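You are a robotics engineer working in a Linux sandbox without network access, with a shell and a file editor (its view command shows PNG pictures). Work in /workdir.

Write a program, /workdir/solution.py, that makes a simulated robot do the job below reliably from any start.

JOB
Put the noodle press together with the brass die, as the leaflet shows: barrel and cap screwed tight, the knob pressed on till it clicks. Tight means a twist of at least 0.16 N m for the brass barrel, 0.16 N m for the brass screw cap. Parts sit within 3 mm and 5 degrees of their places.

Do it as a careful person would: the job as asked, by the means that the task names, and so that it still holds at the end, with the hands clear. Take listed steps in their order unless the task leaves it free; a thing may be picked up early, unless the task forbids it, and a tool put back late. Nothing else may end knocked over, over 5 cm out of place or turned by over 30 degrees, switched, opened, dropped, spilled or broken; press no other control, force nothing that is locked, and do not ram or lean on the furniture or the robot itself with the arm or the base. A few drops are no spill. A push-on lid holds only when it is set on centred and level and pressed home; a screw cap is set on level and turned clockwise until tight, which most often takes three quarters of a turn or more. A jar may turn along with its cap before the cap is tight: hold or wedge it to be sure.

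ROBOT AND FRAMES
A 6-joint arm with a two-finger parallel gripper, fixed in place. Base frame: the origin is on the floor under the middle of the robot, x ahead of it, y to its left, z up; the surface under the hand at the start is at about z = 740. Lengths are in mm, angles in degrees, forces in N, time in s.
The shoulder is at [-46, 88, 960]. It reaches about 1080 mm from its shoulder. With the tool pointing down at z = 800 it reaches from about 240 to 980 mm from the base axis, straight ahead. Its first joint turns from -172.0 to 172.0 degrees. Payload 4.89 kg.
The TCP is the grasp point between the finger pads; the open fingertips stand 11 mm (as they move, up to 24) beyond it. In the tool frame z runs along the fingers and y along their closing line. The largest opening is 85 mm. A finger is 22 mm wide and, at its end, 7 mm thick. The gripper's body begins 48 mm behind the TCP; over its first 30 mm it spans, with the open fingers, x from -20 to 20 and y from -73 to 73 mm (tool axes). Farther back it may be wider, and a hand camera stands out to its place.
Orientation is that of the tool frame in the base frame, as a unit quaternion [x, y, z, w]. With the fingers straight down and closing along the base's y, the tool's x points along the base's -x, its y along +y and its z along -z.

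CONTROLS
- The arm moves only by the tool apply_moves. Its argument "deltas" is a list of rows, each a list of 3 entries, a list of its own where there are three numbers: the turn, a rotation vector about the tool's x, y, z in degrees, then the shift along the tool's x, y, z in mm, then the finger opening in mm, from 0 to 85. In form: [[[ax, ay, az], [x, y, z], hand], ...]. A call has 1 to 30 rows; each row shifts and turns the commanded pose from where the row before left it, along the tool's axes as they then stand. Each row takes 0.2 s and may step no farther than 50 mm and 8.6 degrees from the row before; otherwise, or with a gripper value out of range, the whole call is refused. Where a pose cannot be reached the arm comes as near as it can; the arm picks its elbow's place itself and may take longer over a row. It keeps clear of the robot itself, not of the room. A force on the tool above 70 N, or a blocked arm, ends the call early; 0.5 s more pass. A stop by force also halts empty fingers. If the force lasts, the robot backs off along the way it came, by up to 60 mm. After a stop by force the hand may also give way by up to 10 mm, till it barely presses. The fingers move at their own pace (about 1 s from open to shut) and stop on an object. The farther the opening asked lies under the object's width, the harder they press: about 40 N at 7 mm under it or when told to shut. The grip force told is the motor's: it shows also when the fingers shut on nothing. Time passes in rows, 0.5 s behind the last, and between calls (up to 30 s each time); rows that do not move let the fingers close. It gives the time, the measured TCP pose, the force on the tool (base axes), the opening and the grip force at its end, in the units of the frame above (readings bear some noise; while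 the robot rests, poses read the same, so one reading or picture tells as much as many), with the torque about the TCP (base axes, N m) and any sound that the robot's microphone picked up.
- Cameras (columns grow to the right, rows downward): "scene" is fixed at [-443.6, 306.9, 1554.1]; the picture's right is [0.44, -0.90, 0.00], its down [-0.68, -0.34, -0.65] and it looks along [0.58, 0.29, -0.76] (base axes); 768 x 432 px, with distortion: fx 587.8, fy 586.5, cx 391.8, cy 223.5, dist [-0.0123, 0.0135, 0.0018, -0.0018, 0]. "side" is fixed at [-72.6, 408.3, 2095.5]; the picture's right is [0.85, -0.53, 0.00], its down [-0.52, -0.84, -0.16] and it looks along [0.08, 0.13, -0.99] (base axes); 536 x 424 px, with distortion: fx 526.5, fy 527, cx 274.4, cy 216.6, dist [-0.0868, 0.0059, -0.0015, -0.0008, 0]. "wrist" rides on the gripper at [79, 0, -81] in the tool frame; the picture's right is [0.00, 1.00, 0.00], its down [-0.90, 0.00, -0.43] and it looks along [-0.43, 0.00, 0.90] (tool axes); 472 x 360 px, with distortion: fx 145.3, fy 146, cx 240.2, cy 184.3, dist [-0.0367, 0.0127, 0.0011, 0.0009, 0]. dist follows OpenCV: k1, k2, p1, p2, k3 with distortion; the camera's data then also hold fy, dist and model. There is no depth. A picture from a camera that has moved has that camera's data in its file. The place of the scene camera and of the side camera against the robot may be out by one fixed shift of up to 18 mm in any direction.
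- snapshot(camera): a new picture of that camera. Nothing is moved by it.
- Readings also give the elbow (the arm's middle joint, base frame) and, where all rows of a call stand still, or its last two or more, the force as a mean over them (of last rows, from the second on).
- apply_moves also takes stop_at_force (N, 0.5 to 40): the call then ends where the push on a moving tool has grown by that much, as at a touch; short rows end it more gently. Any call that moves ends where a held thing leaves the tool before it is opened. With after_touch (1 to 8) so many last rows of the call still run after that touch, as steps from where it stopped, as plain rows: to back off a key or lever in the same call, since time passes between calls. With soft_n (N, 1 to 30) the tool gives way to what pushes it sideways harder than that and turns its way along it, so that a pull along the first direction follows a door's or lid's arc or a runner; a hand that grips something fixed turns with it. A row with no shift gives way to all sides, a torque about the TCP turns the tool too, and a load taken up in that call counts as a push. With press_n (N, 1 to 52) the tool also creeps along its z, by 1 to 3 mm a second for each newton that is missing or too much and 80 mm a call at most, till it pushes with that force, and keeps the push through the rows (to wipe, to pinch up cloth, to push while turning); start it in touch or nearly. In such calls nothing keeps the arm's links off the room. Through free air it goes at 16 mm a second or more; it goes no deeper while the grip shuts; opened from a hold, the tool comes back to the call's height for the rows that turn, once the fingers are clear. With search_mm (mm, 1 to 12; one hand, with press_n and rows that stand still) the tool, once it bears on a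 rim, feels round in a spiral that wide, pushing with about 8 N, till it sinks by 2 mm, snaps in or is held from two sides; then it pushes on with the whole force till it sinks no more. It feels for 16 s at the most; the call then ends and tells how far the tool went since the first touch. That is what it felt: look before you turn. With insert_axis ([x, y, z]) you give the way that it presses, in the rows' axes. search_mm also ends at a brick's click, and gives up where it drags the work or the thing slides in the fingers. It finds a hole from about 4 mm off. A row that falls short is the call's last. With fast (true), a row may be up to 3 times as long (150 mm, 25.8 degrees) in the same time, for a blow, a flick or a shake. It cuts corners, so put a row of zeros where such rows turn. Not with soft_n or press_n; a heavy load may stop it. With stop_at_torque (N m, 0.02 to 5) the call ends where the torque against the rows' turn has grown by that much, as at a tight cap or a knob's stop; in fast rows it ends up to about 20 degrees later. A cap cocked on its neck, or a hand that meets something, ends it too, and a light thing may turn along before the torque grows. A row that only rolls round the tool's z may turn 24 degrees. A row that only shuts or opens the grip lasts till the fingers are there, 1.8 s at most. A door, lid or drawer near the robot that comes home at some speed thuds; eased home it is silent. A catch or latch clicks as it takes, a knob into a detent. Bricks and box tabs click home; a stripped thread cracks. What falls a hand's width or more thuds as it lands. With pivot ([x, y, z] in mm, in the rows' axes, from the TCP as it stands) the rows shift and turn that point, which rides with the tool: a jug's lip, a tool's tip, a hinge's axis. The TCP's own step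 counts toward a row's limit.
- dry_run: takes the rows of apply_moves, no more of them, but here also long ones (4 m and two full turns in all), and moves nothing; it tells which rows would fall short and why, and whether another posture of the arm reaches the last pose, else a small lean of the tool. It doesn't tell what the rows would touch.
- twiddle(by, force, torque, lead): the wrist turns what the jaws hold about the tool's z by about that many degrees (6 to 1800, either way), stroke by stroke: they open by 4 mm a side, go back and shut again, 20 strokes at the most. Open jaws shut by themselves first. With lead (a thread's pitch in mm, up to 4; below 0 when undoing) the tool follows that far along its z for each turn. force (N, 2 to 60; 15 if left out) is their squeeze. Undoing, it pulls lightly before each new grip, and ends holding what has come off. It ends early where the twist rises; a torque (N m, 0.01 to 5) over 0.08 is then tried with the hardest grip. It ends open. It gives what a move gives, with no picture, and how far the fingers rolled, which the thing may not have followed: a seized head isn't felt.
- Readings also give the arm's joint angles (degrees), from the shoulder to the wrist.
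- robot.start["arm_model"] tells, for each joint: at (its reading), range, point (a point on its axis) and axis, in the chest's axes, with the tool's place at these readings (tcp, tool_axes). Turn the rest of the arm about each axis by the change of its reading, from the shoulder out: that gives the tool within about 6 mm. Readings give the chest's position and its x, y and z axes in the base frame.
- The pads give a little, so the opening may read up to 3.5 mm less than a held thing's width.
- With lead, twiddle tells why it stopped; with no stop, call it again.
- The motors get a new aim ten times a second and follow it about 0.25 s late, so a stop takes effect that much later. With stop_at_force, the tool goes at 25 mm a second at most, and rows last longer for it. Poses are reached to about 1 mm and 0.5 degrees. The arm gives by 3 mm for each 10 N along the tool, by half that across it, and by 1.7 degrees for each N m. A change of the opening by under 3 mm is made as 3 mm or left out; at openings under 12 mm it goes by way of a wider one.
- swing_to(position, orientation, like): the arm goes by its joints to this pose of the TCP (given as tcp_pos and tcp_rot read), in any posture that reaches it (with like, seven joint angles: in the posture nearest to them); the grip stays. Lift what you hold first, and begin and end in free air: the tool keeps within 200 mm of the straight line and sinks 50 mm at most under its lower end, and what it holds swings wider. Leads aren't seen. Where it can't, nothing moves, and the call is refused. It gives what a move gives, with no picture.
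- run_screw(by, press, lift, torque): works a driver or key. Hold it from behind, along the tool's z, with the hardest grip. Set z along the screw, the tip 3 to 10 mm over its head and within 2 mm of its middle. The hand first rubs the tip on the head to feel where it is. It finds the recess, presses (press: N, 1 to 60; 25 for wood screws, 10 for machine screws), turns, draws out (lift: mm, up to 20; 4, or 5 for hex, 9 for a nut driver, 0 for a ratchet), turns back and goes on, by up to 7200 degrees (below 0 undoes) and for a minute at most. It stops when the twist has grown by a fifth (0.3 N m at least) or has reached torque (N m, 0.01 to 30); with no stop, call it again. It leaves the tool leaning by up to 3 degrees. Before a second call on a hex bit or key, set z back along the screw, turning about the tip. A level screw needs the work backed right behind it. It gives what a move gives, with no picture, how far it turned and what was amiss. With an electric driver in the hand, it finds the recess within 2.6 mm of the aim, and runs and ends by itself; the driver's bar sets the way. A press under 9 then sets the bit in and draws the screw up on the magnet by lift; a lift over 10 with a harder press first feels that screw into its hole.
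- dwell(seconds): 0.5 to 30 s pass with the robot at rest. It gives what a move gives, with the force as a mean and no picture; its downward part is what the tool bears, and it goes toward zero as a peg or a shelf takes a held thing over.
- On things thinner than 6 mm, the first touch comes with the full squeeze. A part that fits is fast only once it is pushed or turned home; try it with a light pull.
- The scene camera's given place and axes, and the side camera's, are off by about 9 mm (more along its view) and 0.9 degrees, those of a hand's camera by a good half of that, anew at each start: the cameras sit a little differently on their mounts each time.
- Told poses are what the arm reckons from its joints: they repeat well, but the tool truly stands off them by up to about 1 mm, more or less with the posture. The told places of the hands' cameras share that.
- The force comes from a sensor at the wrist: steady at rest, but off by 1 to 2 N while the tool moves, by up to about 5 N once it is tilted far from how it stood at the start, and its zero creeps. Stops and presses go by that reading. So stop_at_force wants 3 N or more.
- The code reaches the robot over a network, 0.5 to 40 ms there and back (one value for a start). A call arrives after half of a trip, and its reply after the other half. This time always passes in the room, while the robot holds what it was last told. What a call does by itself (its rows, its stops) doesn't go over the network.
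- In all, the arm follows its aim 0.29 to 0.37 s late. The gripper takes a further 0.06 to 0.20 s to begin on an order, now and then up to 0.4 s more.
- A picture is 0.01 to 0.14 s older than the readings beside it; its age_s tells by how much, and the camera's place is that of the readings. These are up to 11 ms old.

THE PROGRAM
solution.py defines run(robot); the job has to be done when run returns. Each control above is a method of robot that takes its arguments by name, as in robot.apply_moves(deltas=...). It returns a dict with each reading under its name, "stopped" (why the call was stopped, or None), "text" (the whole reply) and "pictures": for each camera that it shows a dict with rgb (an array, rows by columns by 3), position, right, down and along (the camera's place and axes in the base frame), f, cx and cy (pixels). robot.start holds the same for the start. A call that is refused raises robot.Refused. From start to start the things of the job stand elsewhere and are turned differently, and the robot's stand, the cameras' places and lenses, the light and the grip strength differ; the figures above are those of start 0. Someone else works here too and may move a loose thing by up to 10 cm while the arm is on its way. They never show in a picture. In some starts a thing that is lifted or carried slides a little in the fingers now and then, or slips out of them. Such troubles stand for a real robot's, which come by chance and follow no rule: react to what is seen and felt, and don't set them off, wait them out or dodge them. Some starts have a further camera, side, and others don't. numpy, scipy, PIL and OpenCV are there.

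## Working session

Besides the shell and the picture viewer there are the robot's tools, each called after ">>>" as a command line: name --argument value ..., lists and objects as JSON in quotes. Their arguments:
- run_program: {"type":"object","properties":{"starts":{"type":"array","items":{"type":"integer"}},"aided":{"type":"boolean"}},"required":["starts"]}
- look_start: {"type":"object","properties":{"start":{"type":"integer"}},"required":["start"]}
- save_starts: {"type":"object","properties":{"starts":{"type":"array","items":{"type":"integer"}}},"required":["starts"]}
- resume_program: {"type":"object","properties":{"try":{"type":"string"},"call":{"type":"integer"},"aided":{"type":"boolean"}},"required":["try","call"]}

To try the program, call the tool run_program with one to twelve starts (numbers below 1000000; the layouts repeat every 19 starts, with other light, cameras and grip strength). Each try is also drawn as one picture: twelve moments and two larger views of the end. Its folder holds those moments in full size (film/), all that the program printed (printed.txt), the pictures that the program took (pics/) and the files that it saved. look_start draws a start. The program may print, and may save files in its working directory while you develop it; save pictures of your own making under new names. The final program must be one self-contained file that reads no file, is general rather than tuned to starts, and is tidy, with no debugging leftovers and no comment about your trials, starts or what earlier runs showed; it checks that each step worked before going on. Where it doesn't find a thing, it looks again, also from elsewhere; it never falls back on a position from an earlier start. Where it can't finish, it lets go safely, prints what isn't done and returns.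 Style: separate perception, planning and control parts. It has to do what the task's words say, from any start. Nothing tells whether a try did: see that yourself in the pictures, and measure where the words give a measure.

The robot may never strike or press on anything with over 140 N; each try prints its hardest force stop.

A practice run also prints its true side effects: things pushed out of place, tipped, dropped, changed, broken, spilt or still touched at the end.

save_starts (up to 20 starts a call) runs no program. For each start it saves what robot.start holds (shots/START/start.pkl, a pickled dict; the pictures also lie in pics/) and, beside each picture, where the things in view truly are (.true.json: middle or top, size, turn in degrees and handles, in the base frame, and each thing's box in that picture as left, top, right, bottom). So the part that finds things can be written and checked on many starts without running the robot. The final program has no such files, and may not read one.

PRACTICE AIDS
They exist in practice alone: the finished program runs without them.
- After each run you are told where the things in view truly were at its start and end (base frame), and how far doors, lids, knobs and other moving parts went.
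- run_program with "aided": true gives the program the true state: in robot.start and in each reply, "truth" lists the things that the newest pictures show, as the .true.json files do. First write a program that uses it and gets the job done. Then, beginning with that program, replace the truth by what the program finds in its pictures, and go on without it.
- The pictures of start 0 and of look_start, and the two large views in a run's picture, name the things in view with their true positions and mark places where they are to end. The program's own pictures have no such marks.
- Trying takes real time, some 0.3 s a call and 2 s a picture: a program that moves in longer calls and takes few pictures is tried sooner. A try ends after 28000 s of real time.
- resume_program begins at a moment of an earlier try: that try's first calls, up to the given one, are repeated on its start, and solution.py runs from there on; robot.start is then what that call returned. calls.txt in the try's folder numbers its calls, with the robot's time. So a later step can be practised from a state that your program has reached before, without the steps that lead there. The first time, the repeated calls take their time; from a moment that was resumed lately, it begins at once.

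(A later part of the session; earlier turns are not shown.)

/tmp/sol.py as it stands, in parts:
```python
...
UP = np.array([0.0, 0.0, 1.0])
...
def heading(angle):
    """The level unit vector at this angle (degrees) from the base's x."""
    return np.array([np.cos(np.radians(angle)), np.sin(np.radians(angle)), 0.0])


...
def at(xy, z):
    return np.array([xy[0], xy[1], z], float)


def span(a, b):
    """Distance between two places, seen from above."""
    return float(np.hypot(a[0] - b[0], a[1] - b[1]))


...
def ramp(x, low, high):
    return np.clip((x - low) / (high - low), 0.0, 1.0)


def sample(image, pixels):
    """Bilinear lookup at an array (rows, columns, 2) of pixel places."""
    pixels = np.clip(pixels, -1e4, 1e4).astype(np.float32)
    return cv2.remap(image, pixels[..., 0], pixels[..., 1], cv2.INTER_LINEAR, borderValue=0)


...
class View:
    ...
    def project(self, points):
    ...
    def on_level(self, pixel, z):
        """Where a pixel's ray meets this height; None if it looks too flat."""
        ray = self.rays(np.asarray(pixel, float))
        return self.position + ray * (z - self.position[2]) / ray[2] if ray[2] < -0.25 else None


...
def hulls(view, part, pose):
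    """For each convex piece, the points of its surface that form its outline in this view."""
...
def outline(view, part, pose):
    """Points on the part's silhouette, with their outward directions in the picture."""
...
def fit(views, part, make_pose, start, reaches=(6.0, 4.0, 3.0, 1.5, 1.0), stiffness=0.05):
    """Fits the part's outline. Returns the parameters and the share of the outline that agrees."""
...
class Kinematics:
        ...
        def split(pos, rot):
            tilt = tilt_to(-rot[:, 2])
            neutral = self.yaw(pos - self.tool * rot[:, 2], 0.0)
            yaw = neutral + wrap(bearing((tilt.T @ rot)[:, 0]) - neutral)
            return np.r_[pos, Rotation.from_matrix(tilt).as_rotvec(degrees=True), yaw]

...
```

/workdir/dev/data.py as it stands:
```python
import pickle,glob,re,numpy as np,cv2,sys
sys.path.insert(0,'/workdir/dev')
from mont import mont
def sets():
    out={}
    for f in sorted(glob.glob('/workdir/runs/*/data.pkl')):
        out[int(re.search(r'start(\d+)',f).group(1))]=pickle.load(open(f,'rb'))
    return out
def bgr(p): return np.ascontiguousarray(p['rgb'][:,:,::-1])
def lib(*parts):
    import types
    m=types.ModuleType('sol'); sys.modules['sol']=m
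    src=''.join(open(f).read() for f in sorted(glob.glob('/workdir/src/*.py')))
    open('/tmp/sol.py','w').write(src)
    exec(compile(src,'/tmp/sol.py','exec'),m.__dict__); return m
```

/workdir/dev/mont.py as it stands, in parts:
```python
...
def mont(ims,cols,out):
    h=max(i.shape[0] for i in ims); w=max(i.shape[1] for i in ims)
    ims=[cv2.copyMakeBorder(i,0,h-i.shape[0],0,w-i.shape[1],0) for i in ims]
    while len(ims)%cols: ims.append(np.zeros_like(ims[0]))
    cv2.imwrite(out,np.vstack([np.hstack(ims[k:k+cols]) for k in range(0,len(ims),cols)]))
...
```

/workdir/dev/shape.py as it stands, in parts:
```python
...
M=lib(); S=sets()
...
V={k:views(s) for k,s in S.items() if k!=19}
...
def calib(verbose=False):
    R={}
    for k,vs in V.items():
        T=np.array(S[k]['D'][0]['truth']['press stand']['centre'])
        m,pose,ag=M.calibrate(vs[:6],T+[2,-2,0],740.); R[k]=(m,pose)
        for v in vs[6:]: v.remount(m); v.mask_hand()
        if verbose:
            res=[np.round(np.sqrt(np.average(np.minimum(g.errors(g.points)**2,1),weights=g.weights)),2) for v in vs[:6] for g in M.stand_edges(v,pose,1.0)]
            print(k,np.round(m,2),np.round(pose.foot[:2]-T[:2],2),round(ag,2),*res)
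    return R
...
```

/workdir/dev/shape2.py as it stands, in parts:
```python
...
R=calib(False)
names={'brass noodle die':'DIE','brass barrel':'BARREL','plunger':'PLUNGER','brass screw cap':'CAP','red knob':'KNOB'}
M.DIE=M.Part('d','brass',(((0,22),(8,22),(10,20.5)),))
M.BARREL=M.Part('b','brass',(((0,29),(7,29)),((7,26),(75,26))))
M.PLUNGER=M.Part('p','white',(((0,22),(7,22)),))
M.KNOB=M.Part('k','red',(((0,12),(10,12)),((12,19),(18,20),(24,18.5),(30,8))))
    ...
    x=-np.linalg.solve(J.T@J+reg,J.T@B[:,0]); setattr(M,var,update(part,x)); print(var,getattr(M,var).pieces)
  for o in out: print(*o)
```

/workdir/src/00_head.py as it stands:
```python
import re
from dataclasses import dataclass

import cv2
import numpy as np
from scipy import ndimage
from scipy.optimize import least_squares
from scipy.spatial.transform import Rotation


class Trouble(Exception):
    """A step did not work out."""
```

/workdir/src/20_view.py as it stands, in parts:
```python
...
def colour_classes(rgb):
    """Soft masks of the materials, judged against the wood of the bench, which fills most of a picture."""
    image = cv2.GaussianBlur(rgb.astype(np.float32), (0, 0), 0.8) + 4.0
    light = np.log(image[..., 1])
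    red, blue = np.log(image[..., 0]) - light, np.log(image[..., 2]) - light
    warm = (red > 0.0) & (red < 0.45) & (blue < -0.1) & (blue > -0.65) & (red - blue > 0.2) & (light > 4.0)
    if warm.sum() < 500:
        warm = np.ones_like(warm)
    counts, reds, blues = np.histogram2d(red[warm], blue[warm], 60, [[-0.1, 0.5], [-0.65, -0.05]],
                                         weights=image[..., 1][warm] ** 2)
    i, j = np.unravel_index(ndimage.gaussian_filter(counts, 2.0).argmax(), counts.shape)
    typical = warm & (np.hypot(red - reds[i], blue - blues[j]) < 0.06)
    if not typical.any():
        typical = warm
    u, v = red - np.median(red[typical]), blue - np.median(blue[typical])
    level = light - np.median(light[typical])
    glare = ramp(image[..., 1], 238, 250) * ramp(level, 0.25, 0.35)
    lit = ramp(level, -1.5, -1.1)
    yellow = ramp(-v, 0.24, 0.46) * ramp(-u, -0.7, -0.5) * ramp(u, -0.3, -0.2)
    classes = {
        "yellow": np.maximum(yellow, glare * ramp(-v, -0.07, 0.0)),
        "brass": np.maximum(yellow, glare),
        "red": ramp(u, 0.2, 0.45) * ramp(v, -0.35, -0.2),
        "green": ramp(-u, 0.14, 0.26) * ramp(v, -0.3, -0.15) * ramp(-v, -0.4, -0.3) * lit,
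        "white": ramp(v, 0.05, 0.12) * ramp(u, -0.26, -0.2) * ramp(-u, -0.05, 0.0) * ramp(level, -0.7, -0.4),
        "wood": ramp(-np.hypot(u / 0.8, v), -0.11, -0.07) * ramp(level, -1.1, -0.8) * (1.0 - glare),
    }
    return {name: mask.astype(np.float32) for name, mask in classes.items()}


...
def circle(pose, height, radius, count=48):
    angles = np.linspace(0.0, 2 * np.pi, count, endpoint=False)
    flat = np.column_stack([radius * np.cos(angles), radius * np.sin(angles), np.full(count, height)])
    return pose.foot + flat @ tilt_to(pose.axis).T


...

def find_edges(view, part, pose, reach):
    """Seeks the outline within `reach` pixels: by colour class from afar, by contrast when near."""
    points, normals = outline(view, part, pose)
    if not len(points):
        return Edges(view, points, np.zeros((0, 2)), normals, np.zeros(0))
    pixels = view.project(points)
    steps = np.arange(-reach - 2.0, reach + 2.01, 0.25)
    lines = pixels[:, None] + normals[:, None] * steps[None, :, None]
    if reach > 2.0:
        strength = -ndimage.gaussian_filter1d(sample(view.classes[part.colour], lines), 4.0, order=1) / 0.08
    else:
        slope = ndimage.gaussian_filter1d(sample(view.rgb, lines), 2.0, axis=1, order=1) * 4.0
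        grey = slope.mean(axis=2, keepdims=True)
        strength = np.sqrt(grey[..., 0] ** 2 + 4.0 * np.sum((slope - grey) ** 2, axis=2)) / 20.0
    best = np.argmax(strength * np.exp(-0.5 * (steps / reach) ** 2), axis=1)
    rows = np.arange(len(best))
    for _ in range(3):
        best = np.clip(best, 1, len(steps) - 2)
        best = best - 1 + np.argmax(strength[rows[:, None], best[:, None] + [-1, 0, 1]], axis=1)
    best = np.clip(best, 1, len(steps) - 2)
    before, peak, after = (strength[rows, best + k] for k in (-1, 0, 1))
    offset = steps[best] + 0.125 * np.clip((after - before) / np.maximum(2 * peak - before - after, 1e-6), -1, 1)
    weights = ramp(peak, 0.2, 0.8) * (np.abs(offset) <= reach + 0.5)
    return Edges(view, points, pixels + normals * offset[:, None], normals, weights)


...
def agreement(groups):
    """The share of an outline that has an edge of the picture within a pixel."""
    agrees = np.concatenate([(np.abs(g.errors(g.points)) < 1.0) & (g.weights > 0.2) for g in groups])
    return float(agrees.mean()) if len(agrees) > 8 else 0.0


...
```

View /workdir/v/mos.png

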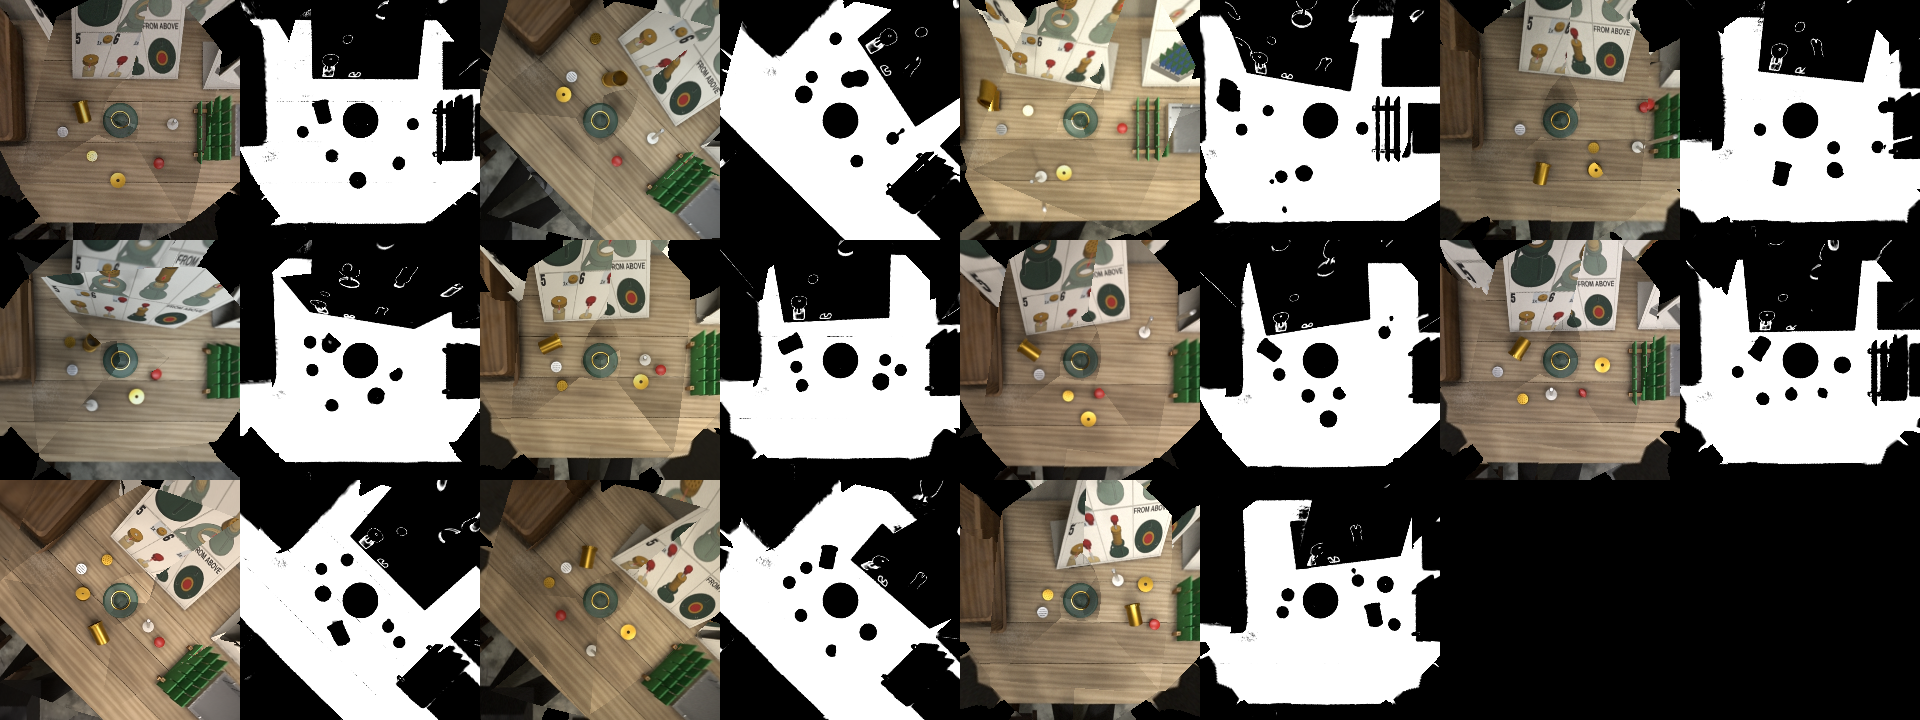

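```bash
cd /workdir; cat > src/05_parts.py <<'E'
# ----------------------------------------------------------------------------
# The parts. Each is a solid of revolution: convex pieces of (height, radius).
# ----------------------------------------------------------------------------

@dataclass(frozen=True)
class Part:
    name: str
    colour: str
    pieces: tuple
    slopes: tuple = (90.0,)     # how its axis can slope when it rests on the bench
    mirrored: int = 0           # so many of the last pieces mirror the room and show no colour

    @property
    def height(self):
        return max(h for piece in self.pieces for h, _ in piece)

    @property
    def radius(self):
        return max(r for piece in self.pieces for _, r in piece)

    @property
    def coloured(self):
        return replace(self, pieces=self.pieces[:len(self.pieces) - self.mirrored], mirrored=0)


@dataclass(frozen=True)
class Pose:
    """Where a part is: the middle of its foot, and its axis from foot to top."""
    foot: np.ndarray
    axis: np.ndarray

    def point(self, height):
        return self.foot + height * self.axis


STAND = Part("stand", "green", (((0, 68), (8, 68)), ((65, 44), (73, 44), (75, 42))))
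DIE = Part("brass die", "brass", (((0, 22), (7.5, 21.7), (10, 19)),))
BARREL = Part("barrel", "brass", (((0, 29), (7, 29)), ((7, 25.5), (75, 25.5))), (90.0, -2.5, -90.0))
PLUNGER = Part("plunger", "white", (((0, 22), (10, 22)), ((10, 6), (108, 6))), (90.0,), mirrored=1)
CAP = Part("cap", "brass", (((0, 29), (12.5, 29), (14, 28)),))
KNOB = Part("knob", "red", (((0, 12), (10, 12)), ((11, 19), (20, 20), (23, 19), (30, 8))))
ROD = Part("rod", "white", PLUNGER.pieces[1:])
NECK_HEIGHT, NECK_RADIUS = 83.0, 23.6
BENCH = 740.0


E
sed -i 's/from dataclasses import dataclass/from dataclasses import dataclass, replace/' src/00_head.py
cat > src/24_detect.py <<'E'
def resting(part, slope):
    """The part's poses on the bench with its axis at this slope, by (x, y, heading) of its coloured middle."""
    rise, run = np.sin(np.radians(slope)), np.cos(np.radians(slope))
    lowest = min(h * rise - r * run for piece in part.pieces for h, r in piece)

    def pose(values):
        axis = run * heading(values[2]) + rise * UP
        return Pose(at(values[:2] - axis[:2] * part.coloured.height / 2.0, BENCH - lowest), axis)

    return pose


@dataclass
class Sighting:
    part: Part
    slope: float
    values: np.ndarray
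    agrees: float = 0.0

    @property
    def pose(self):
        return resting(self.part, self.slope)(self.values)

    def refit(self, views, reaches=(6.0, 4.0, 3.0, 1.5, 1.0)):
        return Sighting(self.part, self.slope,
                        *fit(views, self.part.coloured, resting(self.part, self.slope), self.values, reaches))


def likeness(view, part, pose):
    """How well the part's colour reaches its outline and ends there; None where it is out of sight."""
    points, normals = outline(view, part.coloured, pose)
    if len(points) < 16:
        return None
    pixels = view.project(points)[:, None] + normals[:, None] * np.array([-2.0, 2.0, 4.0])[:, None]
    colour, wood = sample(view.classes[part.colour], pixels), sample(view.classes["wood"], pixels)
    edge = np.clip(colour[:, 0] - colour[:, 1], 0.0, 1.0).mean()
    return float(edge * (0.3 + 0.7 * ramp(wood[:, 2].mean(), 0.1, 0.6)))


def proposals(view, part):
    """Poses of the part that would explain a patch of its colour."""
    mask = (view.classes[part.colour] * view.clear > 0.5).astype(np.uint8)
    _, _, stats, centres = cv2.connectedComponentsWithStats(mask)
    found = []
    for area, centre in zip(stats[1:, cv2.CC_STAT_AREA], centres[1:]):
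        for slope in part.slopes if area >= 25 else ():
            pose = resting(part, slope)
            place = view.on_level(centre, pose(np.zeros(3)).point(part.coloured.height / 2.0)[2])
            if place is None:
                continue
            loops = hulls(view, part.coloured, pose(at(place, 0.0)))
            expected = cv2.contourArea(cv2.convexHull(view.project(np.vstack(loops)).astype(np.float32)))
            if not 0.35 * expected < area < 1.8 * expected:
                continue
            starts = [at(place, angle) for angle in (range(0, 180, 20) if abs(slope) < 90 else [0])]
            start = max(starts, key=lambda values: likeness(view, part, pose(values)) or 0.0)
            for flip in (0, 180) if abs(slope) < 90 else (0,):
                sighting = Sighting(part, slope, start + flip * UP).refit([view], (5.0, 3.0, 1.5))
                if (likeness(view, part, sighting.pose) or 0.0) > 0.3:
                    found.append(sighting)
    return found


E
cat > dev/det.py <<'E'
from shape import *
R=calib(False)
names={'brass noodle die':M.DIE,'brass barrel':M.BARREL,'plunger':M.PLUNGER,'brass screw cap':M.CAP,'red knob':M.KNOB}
for n,(nm,part) in enumerate(names.items()):
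    print(nm)
    for k,vs in V.items():
        t0=time.time(); C=[s for v in vs[:6] for s in M.proposals(v,part)]; T=S[k]['D'][5]['truth']
        def belief(s):
            L=[(M.likeness(v,part,s.pose),1/np.linalg.norm(v.position-s.pose.foot)**2*1e5) for v in vs[:6]]
            L=[l for l in L if l[0] is not None]
            return sum(a*b for a,b in L)/(sum(b for a,b in L)+.2)
        res={}
        for s in C:
            c=s.pose.point(part.height/2); near=min(T,key=lambda q:M.span(T[q]['centre'],c)); d=M.span(T[near]['centre'],c)
            key=(near.split()[-1][:4]+('S' if 'steel' in near else '') if d<15 else 'x',s.slope); b=belief(s)
            if key not in res or b>res[key][0]: res[key]=(round(b,2),round(d,1))
        print(' ',k,len(C),round(time.time()-t0,1),*[f'{a[0]}{a[1]:.0f}:{b[0]}({b[1]})' for a,b in sorted(res.items(),key=lambda r:-r[1][0])[:4]])
E
cd dev; time python3 det.py
```

```text
brass noodle die
  11 8 0.4 die90:0.75(1.6) cap90:0.35(9.6) x90:0.32(19.4)
  2 8 0.3 die90:0.91(2.3) cap90:0.33(10.1)
  17 10 0.6 die90:0.88(1.0) cap90:0.34(12.9) plun90:0.21(13.1) barr90:0.14(10.2)
  20 6 0.3 die90:0.97(1.0)
  22 7 0.3 die90:0.59(0.3) barr90:0.37(8.3) cap90:0.3(7.1) x90:0.05(144.0)
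  23 9 0.5 die90:0.97(1.3) cap90:0.3(11.9) plun90:0.15(8.4)
  27 6 0.3 die90:0.94(0.8) cap90:0.14(7.8)
  29 6 0.3 die90:0.94(1.9) cap90:0.34(9.9)
  31 8 0.4 die90:0.96(0.4) cap90:0.36(9.8)
  33 9 0.3 die90:0.96(1.9) cap90:0.32(9.7) barr90:0.3(13.9) x90:0.07(116.6)
  34 11 0.5 die90:0.97(0.8) cap90:0.37(10.8) plun90:0.21(1.9)
brass barrel
  11 19 1.1 barr-2:0.89(1.4) cap90:0.4(0.4) cap-90:0.31(3.3) barr90:0.29(7.8)
  2 26 1.1 barr90:0.75(2.4) cap90:0.58(1.0) barr-90:0.53(6.8) barr-2:0.51(7.4)
  17 4 1.5 barr-2:0.64(1.6) cap-90:0.27(6.5)
  20 20 1.2 barr-2:0.79(2.3) barr90:0.41(13.8) cap90:0.36(3.8) x-90:0.31(17.8)
  22 20 0.9 barr90:0.77(0.7) barr-90:0.56(5.4) barr-2:0.38(10.1)
  23 19 1.3 barr-2:0.91(0.8) cap-90:0.4(7.8) x-90:0.16(18.4) barr-90:0.16(8.1)
  27 23 1.0 barr-2:0.85(1.4) cap90:0.43(0.7) cap-90:0.35(3.1) barr-90:0.34(11.2)
  29 19 1.1 barr-2:0.86(3.0) cap-90:0.33(5.7) cap90:0.23(7.2) x90:0.18(16.7)
  31 20 1.4 barr-2:0.88(2.1) cap-90:0.4(6.7) cap90:0.36(3.3) x-90:0.25(16.5)
  33 15 1.1 barr-2:0.83(1.8) cap90:0.49(2.3) cap-90:0.36(4.5) barr-90:0.18(2.2)
  34 19 1.6 barr-2:0.78(0.8) x-2:0.38(19.6) cap90:0.37(1.6) cap-90:0.29(2.8)
plunger
  11 13 0.3 plun90:0.8(3.9) dieS90:0.67(1.3) x90:0.16(209.7)
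  2 12 0.4 plun90:0.83(1.9) dieS90:0.82(1.7) x90:0.28(112.6)
  17 12 0.4 plun90:0.76(1.3) dieS90:0.76(2.2) x90:0.38(196.6) die90:0.17(0.9)
  20 13 0.3 plun90:0.8(2.9) dieS90:0.75(1.4) x90:0.3(15.5)
  22 11 0.2 plun90:0.81(2.0) dieS90:0.75(0.7) x90:0.11(232.6) cap90:0.05(8.0)
  23 13 0.3 plun90:0.8(1.4) dieS90:0.72(0.7) x90:0.26(327.3)
  27 10 0.2 plun90:0.82(2.4) dieS90:0.78(2.0)
  29 10 0.2 plun90:0.82(1.0) dieS90:0.71(2.3) x90:0.15(191.8)
  31 12 0.3 plun90:0.85(3.1) dieS90:0.68(0.2) x90:0.12(381.4)
  33 14 0.3 plun90:0.8(3.1) dieS90:0.8(2.0) x90:0.27(192.5)
  34 11 0.3 plun90:0.89(2.2) dieS90:0.77(2.7) x90:0.12(254.9)
brass screw cap
  11 7 0.4 cap90:0.88(0.3) die90:0.22(7.7) x90:0.16(15.2)
  2 8 0.3 cap90:0.95(1.4) die90:0.24(9.9) x90:0.09(28.1)
  17 6 0.5 cap90:0.81(0.7) barr90:0.26(12.8)
  20 9 0.3 cap90:0.94(2.6) barr90:0.46(13.4) die90:0.23(11.3) x90:0.08(27.2)
  22 8 0.3 cap90:0.7(0.2) barr90:0.65(0.5) x90:0.09(363.5)
  23 11 0.4 cap90:0.9(3.5) die90:0.26(9.0) x90:0.2(29.5)
  27 8 0.3 cap90:0.85(0.6) die90:0.28(9.2) barr90:0.15(6.4)
  29 8 0.3 cap90:0.95(1.2) die90:0.26(9.8) x90:0.23(18.6)
  31 11 0.4 cap90:0.97(1.1) die90:0.28(8.6) barr90:0.27(13.6)
  33 10 0.3 cap90:0.96(1.9) die90:0.27(9.7) barr90:0.1(5.5)
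  34 9 0.5 cap90:0.94(2.4) die90:0.3(9.1) barr90:0.13(14.9)
red knob
  11 5 0.4 knob90:0.88(0.5)
  2 6 0.3 knob90:0.95(0.6)
  17 5 0.3 knob90:0.95(1.8)
  20 5 0.3 knob90:0.85(1.0)
  22 4 0.3 knob90:0.94(0.7)
  23 4 0.3 knob90:0.91(1.4)
  27 5 0.2 knob90:0.92(1.4)
  29 5 0.3 knob90:0.94(0.3)
  31 5 0.4 knob90:0.72(0.2)
  33 4 0.2 knob90:0.95(1.8)
  34 3 0.2 knob90:0.83(1.0)
real	0m37.915s
user	0m35.792s
sys	0m1.458s
```

```bash
cd /workdir; python3 - <<'E'
s=open('src/20_view.py').read()
s=s.replace("""    glare = ramp(image[..., 1], 238, 250) * ramp(level, 0.25, 0.35)
""","""    brightest = np.percentile(image[..., 1], 99.95)
    glare = ramp(image[..., 1] / brightest, 0.88, 0.94) * ramp(level, 0.2, 0.3) * ramp(-u, 0.04, 0.09)
""").replace('''"brass": np.maximum(yellow, glare),''','''"brass": np.maximum(yellow, glare * (0.6 + 0.4 * ramp(-v, -0.1, 0.0))),''').replace('''        "yellow": np.maximum(yellow, glare * ramp(-v, -0.07, 0.0)),\n''','''        "yellow": yellow,\n''')
open('src/20_view.py','w').write(s)
s=open('src/24_detect.py').read()
s=s.replace("""    return float(edge * (0.3""","""    if part.mirrored:
        tip = view.project(circle(pose, part.height, 3.0, 8))[None]
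        shows = sample(view.classes[part.colour], tip).max() if sample(view.clear, tip).min() > 0.5 else 0.6
        edge *= 0.3 + 0.7 * shows
    return float(edge * (0.3""")
open('src/24_detect.py','w').write(s)
E
cat >> dev/det.py <<'E'
print('top views')
for n,(nm,part) in enumerate(names.items()):
  for k,vs in V.items():
    v=vs[6+2*n]; c=np.array(S[k]['D'][6+2*n]['truth'][nm]['centre']); out=[]
    for p in names.values():
        for s in M.proposals(v,p):
            if M.span(s.values,c)<25:
                f=s.refit([v],(3.,1.5,1.)); out.append((round(f.agrees,2),round(M.likeness(v,p,f.pose),2),p.name.split()[-1][:4]+str(int(s.slope)),round(M.likeness(vs[7+2*n],p,f.pose) or -1,2)))
    print(nm[-6:],k,*[f'{o[2]}:a{o[0]},l{o[1]},h{o[3]}' for o in sorted(out,reverse=True)[:3]])
E
cd dev; time python3 det.py | awk 'NR<=12 || (NR>24 && NR<=48) || NR>60'
```

```text
brass noodle die
  11 11 0.7 die90:0.88(1.2) cap90:0.36(10.0) x90:0.33(18.7) plun90:0.23(11.3)
  2 10 0.5 die90:0.91(2.3) cap90:0.33(10.1) plun90:0.24(2.0)
  17 10 0.7 die90:0.83(1.1) cap90:0.31(8.0) plun90:0.17(13.0) barr90:0.14(10.2)
  20 6 0.4 die90:0.97(1.0)
  22 7 0.4 die90:0.59(0.3) barr90:0.37(8.3) cap90:0.31(11.3) x90:0.05(144.0)
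  23 11 0.6 die90:0.97(1.3) cap90:0.32(11.9) plun90:0.26(6.3) dieS90:0.08(0.5)
  27 9 0.4 die90:0.94(0.9) cap90:0.31(8.6) plun90:0.17(2.3)
  29 6 0.5 die90:0.94(1.9) cap90:0.34(9.9)
  31 11 0.5 die90:0.96(0.4) cap90:0.36(9.8) plun90:0.29(6.1) dieS90:0.09(0.6)
  33 9 0.5 die90:0.96(1.9) cap90:0.32(9.7) barr90:0.3(13.9) dieS90:0.12(2.3)
  34 12 0.5 die90:0.97(0.8) cap90:0.37(10.8) plun90:0.2(1.8)
plunger
  11 6 0.3 plun90:0.72(0.7) dieS90:0.33(1.0) x90:0.09(188.2)
  2 8 0.4 plun90:0.73(1.9) dieS90:0.57(1.7) x90:0.23(112.6)
  17 8 0.3 plun90:0.72(1.3) dieS90:0.35(2.2) x90:0.31(196.6) die90:0.17(0.9)
  20 8 0.4 plun90:0.5(2.9) dieS90:0.36(1.7) x90:0.21(170.8)
  22 7 0.2 plun90:0.65(2.0) dieS90:0.41(0.7) x90:0.11(232.6)
  23 7 0.3 plun90:0.71(1.4) dieS90:0.41(0.7) x90:0.18(327.3)
  27 6 0.2 plun90:0.7(2.4) dieS90:0.33(3.9)
  29 7 0.3 plun90:0.79(1.0) dieS90:0.28(2.0) x90:0.11(191.8)
  31 6 0.3 plun90:0.77(3.1) dieS90:0.34(0.2)
  33 9 0.3 plun90:0.75(3.1) dieS90:0.54(2.0) x90:0.14(238.0)
  34 6 0.3 plun90:0.89(2.2) dieS90:0.34(3.1) x90:0.12(254.9)
brass screw cap
  11 7 0.6 cap90:0.9(1.7) die90:0.24(7.7) x90:0.16(15.2)
  2 8 0.4 cap90:0.95(1.4) die90:0.24(9.9) x90:0.09(28.1)
  17 6 0.4 cap90:0.85(0.7) barr90:0.25(12.9)
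  20 9 0.5 cap90:0.94(2.6) barr90:0.46(13.4) die90:0.23(11.3) x90:0.08(27.2)
  22 9 0.4 cap90:0.83(0.2) barr90:0.65(0.5) x90:0.09(363.5)
  23 11 0.6 cap90:0.92(3.5) die90:0.26(9.0) x90:0.2(29.5)
  27 8 0.4 cap90:0.9(0.6) die90:0.28(9.2) barr90:0.15(6.4)
  29 8 0.6 cap90:0.96(1.2) die90:0.26(9.8) x90:0.23(18.6)
  31 11 0.5 cap90:0.97(1.1) die90:0.28(8.6) barr90:0.27(13.6)
  33 10 0.5 cap90:0.96(1.9) die90:0.27(9.7) barr90:0.1(5.5)
  34 9 0.5 cap90:0.94(2.4) die90:0.3(9.1) barr90:0.12(14.8)
top views
le die 11 die90:a0.92,l0.59,h1.0
le die 2 die90:a0.98,l1.0,h1.0
le die 17 die90:a1.0,l0.97,h1.0
le die 20 die90:a1.0,l1.0,h0.98
le die 22 die90:a1.0,l0.99,h0.98
le die 23 die90:a1.0,l1.0,h1.0
le die 27 die90:a1.0,l0.94,h0.99
le die 29 die90:a0.98,l0.95,h1.0
le die 31 die90:a1.0,l0.99,h1.0
le die 33 die90:a1.0,l1.0,h1.0
le die 34 die90:a0.98,l1.0,h1.0
barrel 11 barr-2:a0.77,l0.97,h0.75 barr-2:a0.5,l0.79,h0.64
barrel 2
barrel 17 barr-2:a0.65,l0.91,h0.59 barr-2:a0.49,l0.77,h0.41
barrel 20 barr-2:a0.56,l0.89,h0.63 barr-2:a0.46,l0.7,h0.61
barrel 22 barr90:a0.94,l0.86,h0.73
barrel 23 barr-2:a0.65,l0.95,h0.77 barr-2:a0.49,l0.68,h0.66
barrel 27 barr-2:a0.65,l0.9,h0.68 barr-2:a0.6,l0.78,h0.54 barr90:a0.25,l0.34,h0.04
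barrel 29 barr-2:a0.76,l0.94,h0.59 barr-2:a0.61,l0.78,h0.36 barr90:a0.38,l0.33,h0.21
barrel 31 barr-2:a0.64,l0.91,h0.68 barr-2:a0.51,l0.72,h0.62 barr90:a0.3,l0.32,h0.05
barrel 33 barr-2:a0.52,l0.91,h0.58 barr-2:a0.42,l0.7,h0.64
barrel 34 barr-2:a0.73,l0.88,h0.63 barr-2:a0.6,l0.75,h0.51
lunger 11 plun90:a1.0,l1.0,h0.91
lunger 2 plun90:a1.0,l0.99,h0.92
lunger 17 plun90:a1.0,l0.93,h0.9
lunger 20 plun90:a1.0,l0.95,h0.9
lunger 22 plun90:a1.0,l0.9,h0.89
lunger 23 plun90:a1.0,l1.0,h0.89
lunger 27 plun90:a1.0,l0.96,h0.91
lunger 29 plun90:a1.0,l0.98,h0.93
lunger 31 plun90:a1.0,l1.0,h0.91
lunger 33 plun90:a1.0,l0.99,h0.91
lunger 34 plun90:a1.0,l0.99,h0.93
ew cap 11 cap90:a1.0,l0.97,h1.0
ew cap 2 cap90:a1.0,l0.97,h0.99
ew cap 17 cap90:a1.0,l0.84,h0.92
ew cap 20 cap90:a1.0,l0.97,h0.95
ew cap 22 cap90:a1.0,l0.97,h0.97
ew cap 23 cap90:a1.0,l0.79,h1.0
ew cap 27 cap90:a1.0,l0.89,h1.0 barr90:a0.28,l0.33,h0.16
ew cap 29 cap90:a1.0,l1.0,h0.97
ew cap 31 cap90:a1.0,l0.96,h0.9
ew cap 33 cap90:a1.0,l0.95,h0.97
ew cap 34 cap90:a1.0,l1.0,h1.0
d knob 11 knob90:a1.0,l1.0,h0.99
d knob 2 knob90:a1.0,l1.0,h1.0
d knob 17 knob90:a1.0,l1.0,h0.95
d knob 20 knob90:a1.0,l1.0,h0.9
d knob 22 knob90:a1.0,l1.0,h0.88
d knob 23 knob90:a1.0,l1.0,h1.0
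d knob 27 knob90:a1.0,l1.0,h0.99
d knob 29 knob90:a1.0,l1.0,h1.0
d knob 31 knob90:a1.0,l1.0,h1.0
d knob 33 knob90:a1.0,l1.0,h0.99
d knob 34 knob90:a1.0,l1.0,h1.0
real	1m5.123s
user	1m3.031s
sys	0m1.714s
```

```bash
cd /workdir; python3 - <<'E'
s=open('src/20_view.py').read()
s=s.replace("""        slope = ndimage.gaussian_filter1d(sample(view.rgb, lines), 2.0, axis=1, order=1) * 4.0
        grey = slope.mean(axis=2, keepdims=True)
        strength = np.sqrt(grey[..., 0] ** 2 + 4.0 * np.sum((slope - grey) ** 2, axis=2)) / 20.0
""","""        colours = sample(view.rgb, lines) + 4.0
        own = colours[:, (steps > -3.0) & (steps < -1.0)].mean(axis=1, keepdims=True)
        own /= np.linalg.norm(own, axis=2, keepdims=True)
        slope = ndimage.gaussian_filter1d(colours, 2.0, axis=1, order=1) * 4.0
        shade = np.sum(slope * own, axis=2, keepdims=True)
        strength = np.sqrt(SHADE * shade[..., 0] ** 2 + np.sum((slope - shade * own) ** 2, axis=2)) / NORM
""").replace("def find_edges","SHADE,NORM=0.02,6\ndef find_edges")
open('src/20_view.py','w').write(s)
s=open('src/24_detect.py').read()
s=s.replace("""    _, _, stats, centres = cv2.connectedComponentsWithStats(mask)
    found = []
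    for area, centre in zip(stats[1:, cv2.CC_STAT_AREA], centres[1:]):
        for slope in part.slopes if area >= 25 else ():
""","""    found = []
    for contour in cv2.findContours(mask, cv2.RETR_LIST, cv2.CHAIN_APPROX_NONE)[0]:
        moments = cv2.moments(cv2.convexHull(contour))
        area = moments["m00"]
        if area < 20.0:
            continue
        centre = moments["m10"] / area, moments["m01"] / area
        for slope in part.slopes:
""").replace("RETR_LIST","RETR_EXTERNAL").replace("0.35 * expected < area < 1.8 * expected","0.45 * expected < area < 1.8 * expected")
open('src/24_detect.py','w').write(s)
E
cat > dev/edge.py <<'E'
from shape import *
names={'brass noodle die':M.DIE,'brass barrel':M.BARREL,'plunger':M.PLUNGER,'brass screw cap':M.CAP,'red knob':M.KNOB}
for M.SHADE,M.NORM in ((0.1,8),(0.02,6),(0.004,5)):
  R=calib(False); print(M.SHADE)
  E=np.array([R[k][1].foot[:2]-S[k]['D'][0]['truth']['press stand']['centre'][:2] for k in R]); print(' stand rms',E.std().round(2), 'agree',np.mean([M.agreement([M.find_edges(v,M.STAND,R[k][1],1.5)]) for k in R for v in V[k][:6]]).round(2))
  for n,(nm,part) in enumerate(names.items()):
    o=[]
    for k,vs in V.items():
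        v,h=vs[6+2*n:8+2*n]; c=np.array(S[k]['D'][6+2*n]['truth'][nm]['centre'])
        P=sorted([s.refit([v],(3.,1.5,1.)) for s in M.proposals(v,part) if M.span(s.values,c)<25],key=lambda s:-s.agrees)
        if not P: print('miss',k); continue
        f=P[0]; g=f.refit([h],(3.,1.5,1.))
        e=(f.values-g.values)[:2]@h.axes[:2,:2]
        o.append([f.agrees,P[1].agrees if len(P)>1 else 0,g.agrees,*e,*(f.values[:2]-c[:2]-(R[k][1].foot[:2]-S[k]['D'][0]['truth']['press stand']['centre'][:2])*0)])
    o=np.array(o); print(' ',nm[-7:],'top min',o[:,0].min().round(2),'gap',(o[:,0]-o[:,1]).min().round(2),'hover min',o[:,2].min().round(2),'d mean',o[:,3:5].mean(0).round(2),'sd',o[:,3:5].std(0).round(2),'truth sd',o[:,5:].std().round(2))
E
cd dev; time python3 edge.py
```

```text
0.1
 stand rms 0.48 agree 0.99
  dle die top min 0.84 gap 0.84 hover min 0.88 d mean [-0.16  0.58] sd [0.31 0.44] truth sd 0.59
   barrel top min 0.51 gap 0.04 hover min 0.54 d mean [0.06 1.75] sd [0.87 0.77] truth sd 0.73
  plunger top min 1.0 gap 1.0 hover min 0.89 d mean [-0.1  -1.71] sd [0.13 0.22] truth sd 0.66
  rew cap top min 1.0 gap 1.0 hover min 0.96 d mean [-0.06  0.71] sd [0.25 0.67] truth sd 0.6
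  ed knob top min 0.98 gap 0.98 hover min 0.82 d mean [-0.17 -0.1 ] sd [0.31 0.25] truth sd 0.64
0.02
 stand rms 0.47 agree 0.99
  dle die top min 0.71 gap 0.71 hover min 0.9 d mean [-0.13 -0.12] sd [0.65 0.55] truth sd 0.76
   barrel top min 0.54 gap 0.04 hover min 0.54 d mean [0.12 1.72] sd [0.89 0.94] truth sd 0.72
  plunger top min 1.0 gap 1.0 hover min 0.89 d mean [-0.09 -1.74] sd [0.13 0.23] truth sd 0.66
  rew cap top min 0.81 gap 0.81 hover min 0.78 d mean [-0.18  0.92] sd [0.48 0.52] truth sd 0.67
  ed knob top min 0.98 gap 0.98 hover min 0.88 d mean [-0.16 -0.22] sd [0.31 0.33] truth sd 0.64
0.004
 stand rms 0.47 agree 0.99
  dle die top min 0.41 gap 0.41 hover min 0.45 d mean [ 0.19 -0.27] sd [0.45 0.72] truth sd 0.75
   barrel top min 0.55 gap 0.0 hover min 0.56 d mean [0.15 1.4 ] sd [0.93 1.47] truth sd 0.71
  plunger top min 1.0 gap 1.0 hover min 0.85 d mean [-0.09 -1.62] sd [0.13 0.31] truth sd 0.65
  rew cap top min 0.56 gap 0.56 hover min 0.78 d mean [0.23 0.9 ] sd [0.95 0.84] truth sd 1.05
  ed knob top min 0.98 gap 0.98 hover min 0.86 d mean [-0.15 -0.26] sd [0.31 0.38] truth sd 0.64
real	0m35.415s
user	0m33.846s
sys	0m1.508s
```

```bash
cd /workdir; cat > dev/ov.py <<'E'
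import numpy as np,cv2
def overlay(M,v,part,pose,r=45,Z=7,edges=True):
    c=v.project(pose.point(part.height/2)); x0,y0=int(c[0])-r,int(c[1])-r
    im=cv2.copyMakeBorder(v.rgb[:,:,::-1].astype(np.uint8),300,300,300,300,0)[y0+300:y0+300+2*r,x0+300:x0+300+2*r]
    im=cv2.resize(im,None,fx=Z,fy=Z,interpolation=cv2.INTER_CUBIC)
    g=M.find_edges(v,part,pose,1.5)
    f=lambda p:(int((p[0]-x0+.5)*Z),int((p[1]-y0+.5)*Z))
    for p,q,w in zip(v.project(g.points),g.pixels,g.weights):
        cv2.circle(im,f(p),1,(255,255,0),-1)
        if w>.2 and edges: cv2.circle(im,f(q),1,(0,0,255),-1)
    return im
E
cat > dev/t1.py <<'E'
from shape import *
from ov import overlay
M.SHADE,M.NORM=0.1,8
R=calib(False); ims=[]
for k in (11,17,20,27,33,2):
    v=V[k][8]; c=np.array(S[k]['D'][8]['truth']['brass barrel']['centre'])
    P=sorted([s.refit([v],(3.,1.5,1.)) for s in M.proposals(v,M.BARREL) if M.span(s.values,c)<25],key=lambda s:-s.agrees)
    ims.append(overlay(M,v,M.BARREL,P[0].pose,42)); print(k,S[k]['D'][8]['truth']['brass barrel'])
mont(ims,3,'/workdir/v/t.png')
E
cd dev; python3 t1.py
```

```text
11 {'name': 'brass barrel', 'centre': [-44.0, 875.0, 768.0], 'size': [58.0, 58.0, 75.0], 'yaw': -75.0, 'tilt': 93, 'foot_top_z': [736.0, 799.0]}
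17 {'name': 'brass barrel', 'centre': [-148.0, 757.0, 768.0], 'size': [58.0, 58.0, 75.0], 'yaw': 87.0, 'tilt': 93, 'foot_top_z': [736.0, 799.0]}
20 {'name': 'brass barrel', 'centre': [-78.0, 572.0, 768.0], 'size': [58.0, 58.0, 75.0], 'yaw': -103.0, 'tilt': 93, 'foot_top_z': [736.0, 799.0]}
27 {'name': 'brass barrel', 'centre': [-155.0, 788.0, 768.0], 'size': [58.0, 58.0, 75.0], 'yaw': -36.0, 'tilt': 93, 'foot_top_z': [736.0, 799.0]}
33 {'name': 'brass barrel', 'centre': [381.0, 649.0, 768.0], 'size': [58.0, 58.0, 75.0], 'yaw': -101.0, 'tilt': 93, 'foot_top_z': [736.0, 799.0]}
2 {'name': 'brass barrel', 'centre': [556.0, 707.0, 777.0], 'size': [58.0, 58.0, 75.0], 'yaw': -29.0, 'tilt': 0, 'foot_top_z': [740.0, 815.0]}
```

View /workdir/v/t.png

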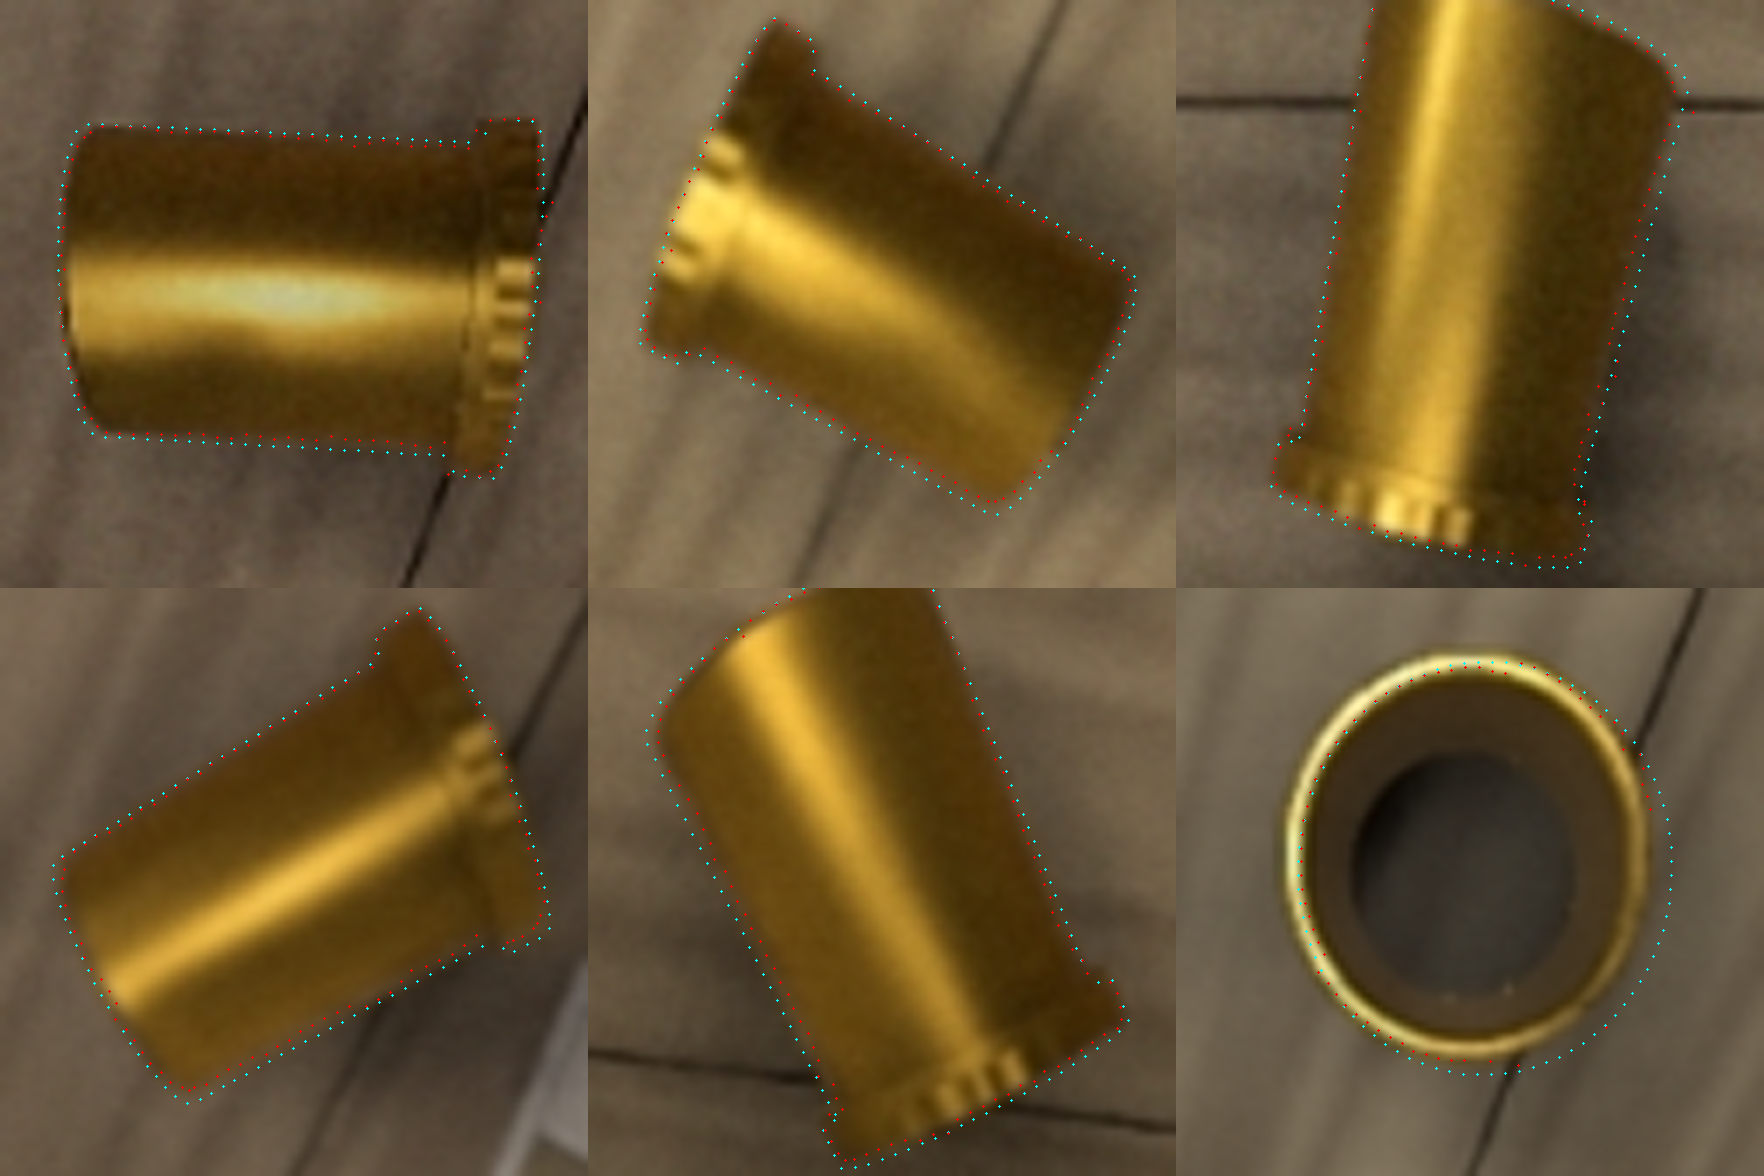

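```bash
cd /workdir; python3 - <<'E'
s=open('src/20_view.py').read()
s=s.replace("SHADE,NORM=0.02,6\n","").replace("SHADE *","0.1 *").replace("/ NORM","/ 8.0")
s=s.replace("yellow = ramp(-v, 0.24, 0.46)","yellow = ramp(0.6 * ramp(level, 0.2, 1.2) - v, 0.24, 0.46) * ramp(-v, 0.0, 0.08)")
open('src/20_view.py','w').write(s)
s=open('dev/shape2.py').read()
s=s.replace("M.BARREL=M.Part('b','brass',(((0,29),(7,29)),((7,26),(75,26))))","M.BARREL=M.Part('b','brass',(((0,29),(7,29)),((7,24.8),(72,24.8),(74,24))))").replace("2.5","3.2").replace("767.7","767.5")
s=s.replace("M.PLUNGER=M.Part('p','white',(((0,22),(7,22)),))","M.PLUNGER=M.Part('p','white',(((0,22),(12,22)),))").replace("<330","<260")
s=s.replace("  for o in out: print(*o)","  if var=='BARREL':\n   for o in out: print(*o)")
open('dev/shape2.py','w').write(s)
E
cd dev; time python3 shape2.py
```

```text
DIE (((-0.0, 22.07), (7.6, 21.81), (9.5, 20.12)),)
DIE (((-0.0, 22.11), (7.38, 21.67), (9.15, 19.87)),)
DIE (((-0.0, 22.15), (7.3, 21.56), (8.94, 19.73)),)
DIE (((-0.0, 22.16), (7.3, 21.46), (8.82, 19.67)),)
BARREL (((-0.0, 28.97), (7.11, 28.95)), ((7.0, 24.59), (72.24, 24.78), (74.09, 23.67)))
BARREL (((-0.0, 28.93), (7.23, 28.92)), ((7.01, 24.47), (72.3, 24.76), (74.19, 23.34)))
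BARREL (((-0.0, 28.88), (7.37, 28.89)), ((7.02, 24.39), (72.23, 24.75), (74.27, 23.09)))
BARREL (((-0.0, 28.82), (7.48, 28.87)), ((7.02, 24.33), (72.17, 24.74), (74.34, 22.88)))
11 5 [ 0.17 -0.6 ] 0.93 [-0.27  0.17  0.16] 0.95 [-0.89  0.19 -0.28] 0.97
2 6 [-0.77 -0.32] 0.8 [1.41 1.3 ] 0.87 [-0.39  0.8 ] 0.9
17 3 [-0.46  0.57] 0.87 [ 0.07  0.1  -0.35] 0.99 [-1.42  0.29  0.72] 0.94
20 4 [ 0.92 -0.02] 0.86 [-0.06  0.33  0.02] 0.96 [-0.1  -1.14  0.09] 0.9
22 8 [-0.68 -0.3 ] 0.73 [-0.78  1.65] 0.72 [-1.38  0.71] 0.79
23 4 [-2.07  0.17] 0.89 [ 0.23  0.23 -0.26] 0.96 [-0.66 -0.12  0.12] 0.98
27 2 [-0.13 -1.66] 0.84 [ 0.31  0.16 -0.08] 0.92 [-0.66  0.04  0.22] 0.84
29 2 [0.68 0.17] 0.93 [0.28 0.11 0.02] 0.97 [-0.72 -0.35  0.36] 0.97
31 9 [-0.23 -0.35] 0.76 [-0.1  -0.04 -0.21] 0.98 [-1.16 -0.48 -0.68] 0.99
33 4 [-1.   -1.02] 0.81 [0.35 0.5  0.08] 0.98 [-0.57 -0.83 -0.33] 0.89
34 8 [-0.21 -1.33] 0.91 [ 0.34 -0.04  0.  ] 0.98 [-0.39 -0.82 -0.04] 0.93
PLUNGER (((-0.0, 21.83), (11.74, 21.96)),)
PLUNGER (((-0.0, 21.66), (11.57, 21.96)),)
PLUNGER (((-0.0, 21.49), (11.47, 21.97)),)
PLUNGER (((-0.0, 21.29), (11.41, 21.98)),)
CAP (((-0.0, 29.26), (11.85, 29.16), (13.5, 27.95)),)
CAP (((-0.0, 29.43), (11.55, 29.23), (12.99, 28.09)),)
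CAP (((-0.0, 29.54), (11.4, 29.27), (12.63, 28.23)),)
CAP (((-0.0, 29.61), (11.31, 29.29), (12.39, 28.35)),)
KNOB (((-0.0, 12.32), (10.0, 12.0)), ((11.86, 19.26), (18.6, 20.08), (23.59, 18.89), (30.0, 8.0)))
KNOB (((-0.0, 12.61), (10.0, 12.0)), ((11.72, 19.37), (19.15, 20.08), (23.35, 19.1), (30.0, 8.0)))
KNOB (((-0.0, 12.84), (10.0, 12.0)), ((11.62, 19.41), (19.63, 20.05), (23.22, 19.2), (30.0, 8.0)))
KNOB (((-0.0, 12.99), (10.0, 12.0)), ((11.57, 19.43), (20.01, 20.03), (23.16, 19.24), (30.0, 8.0)))
real	0m59.326s
user	0m58.112s
sys	0m1.290s
```

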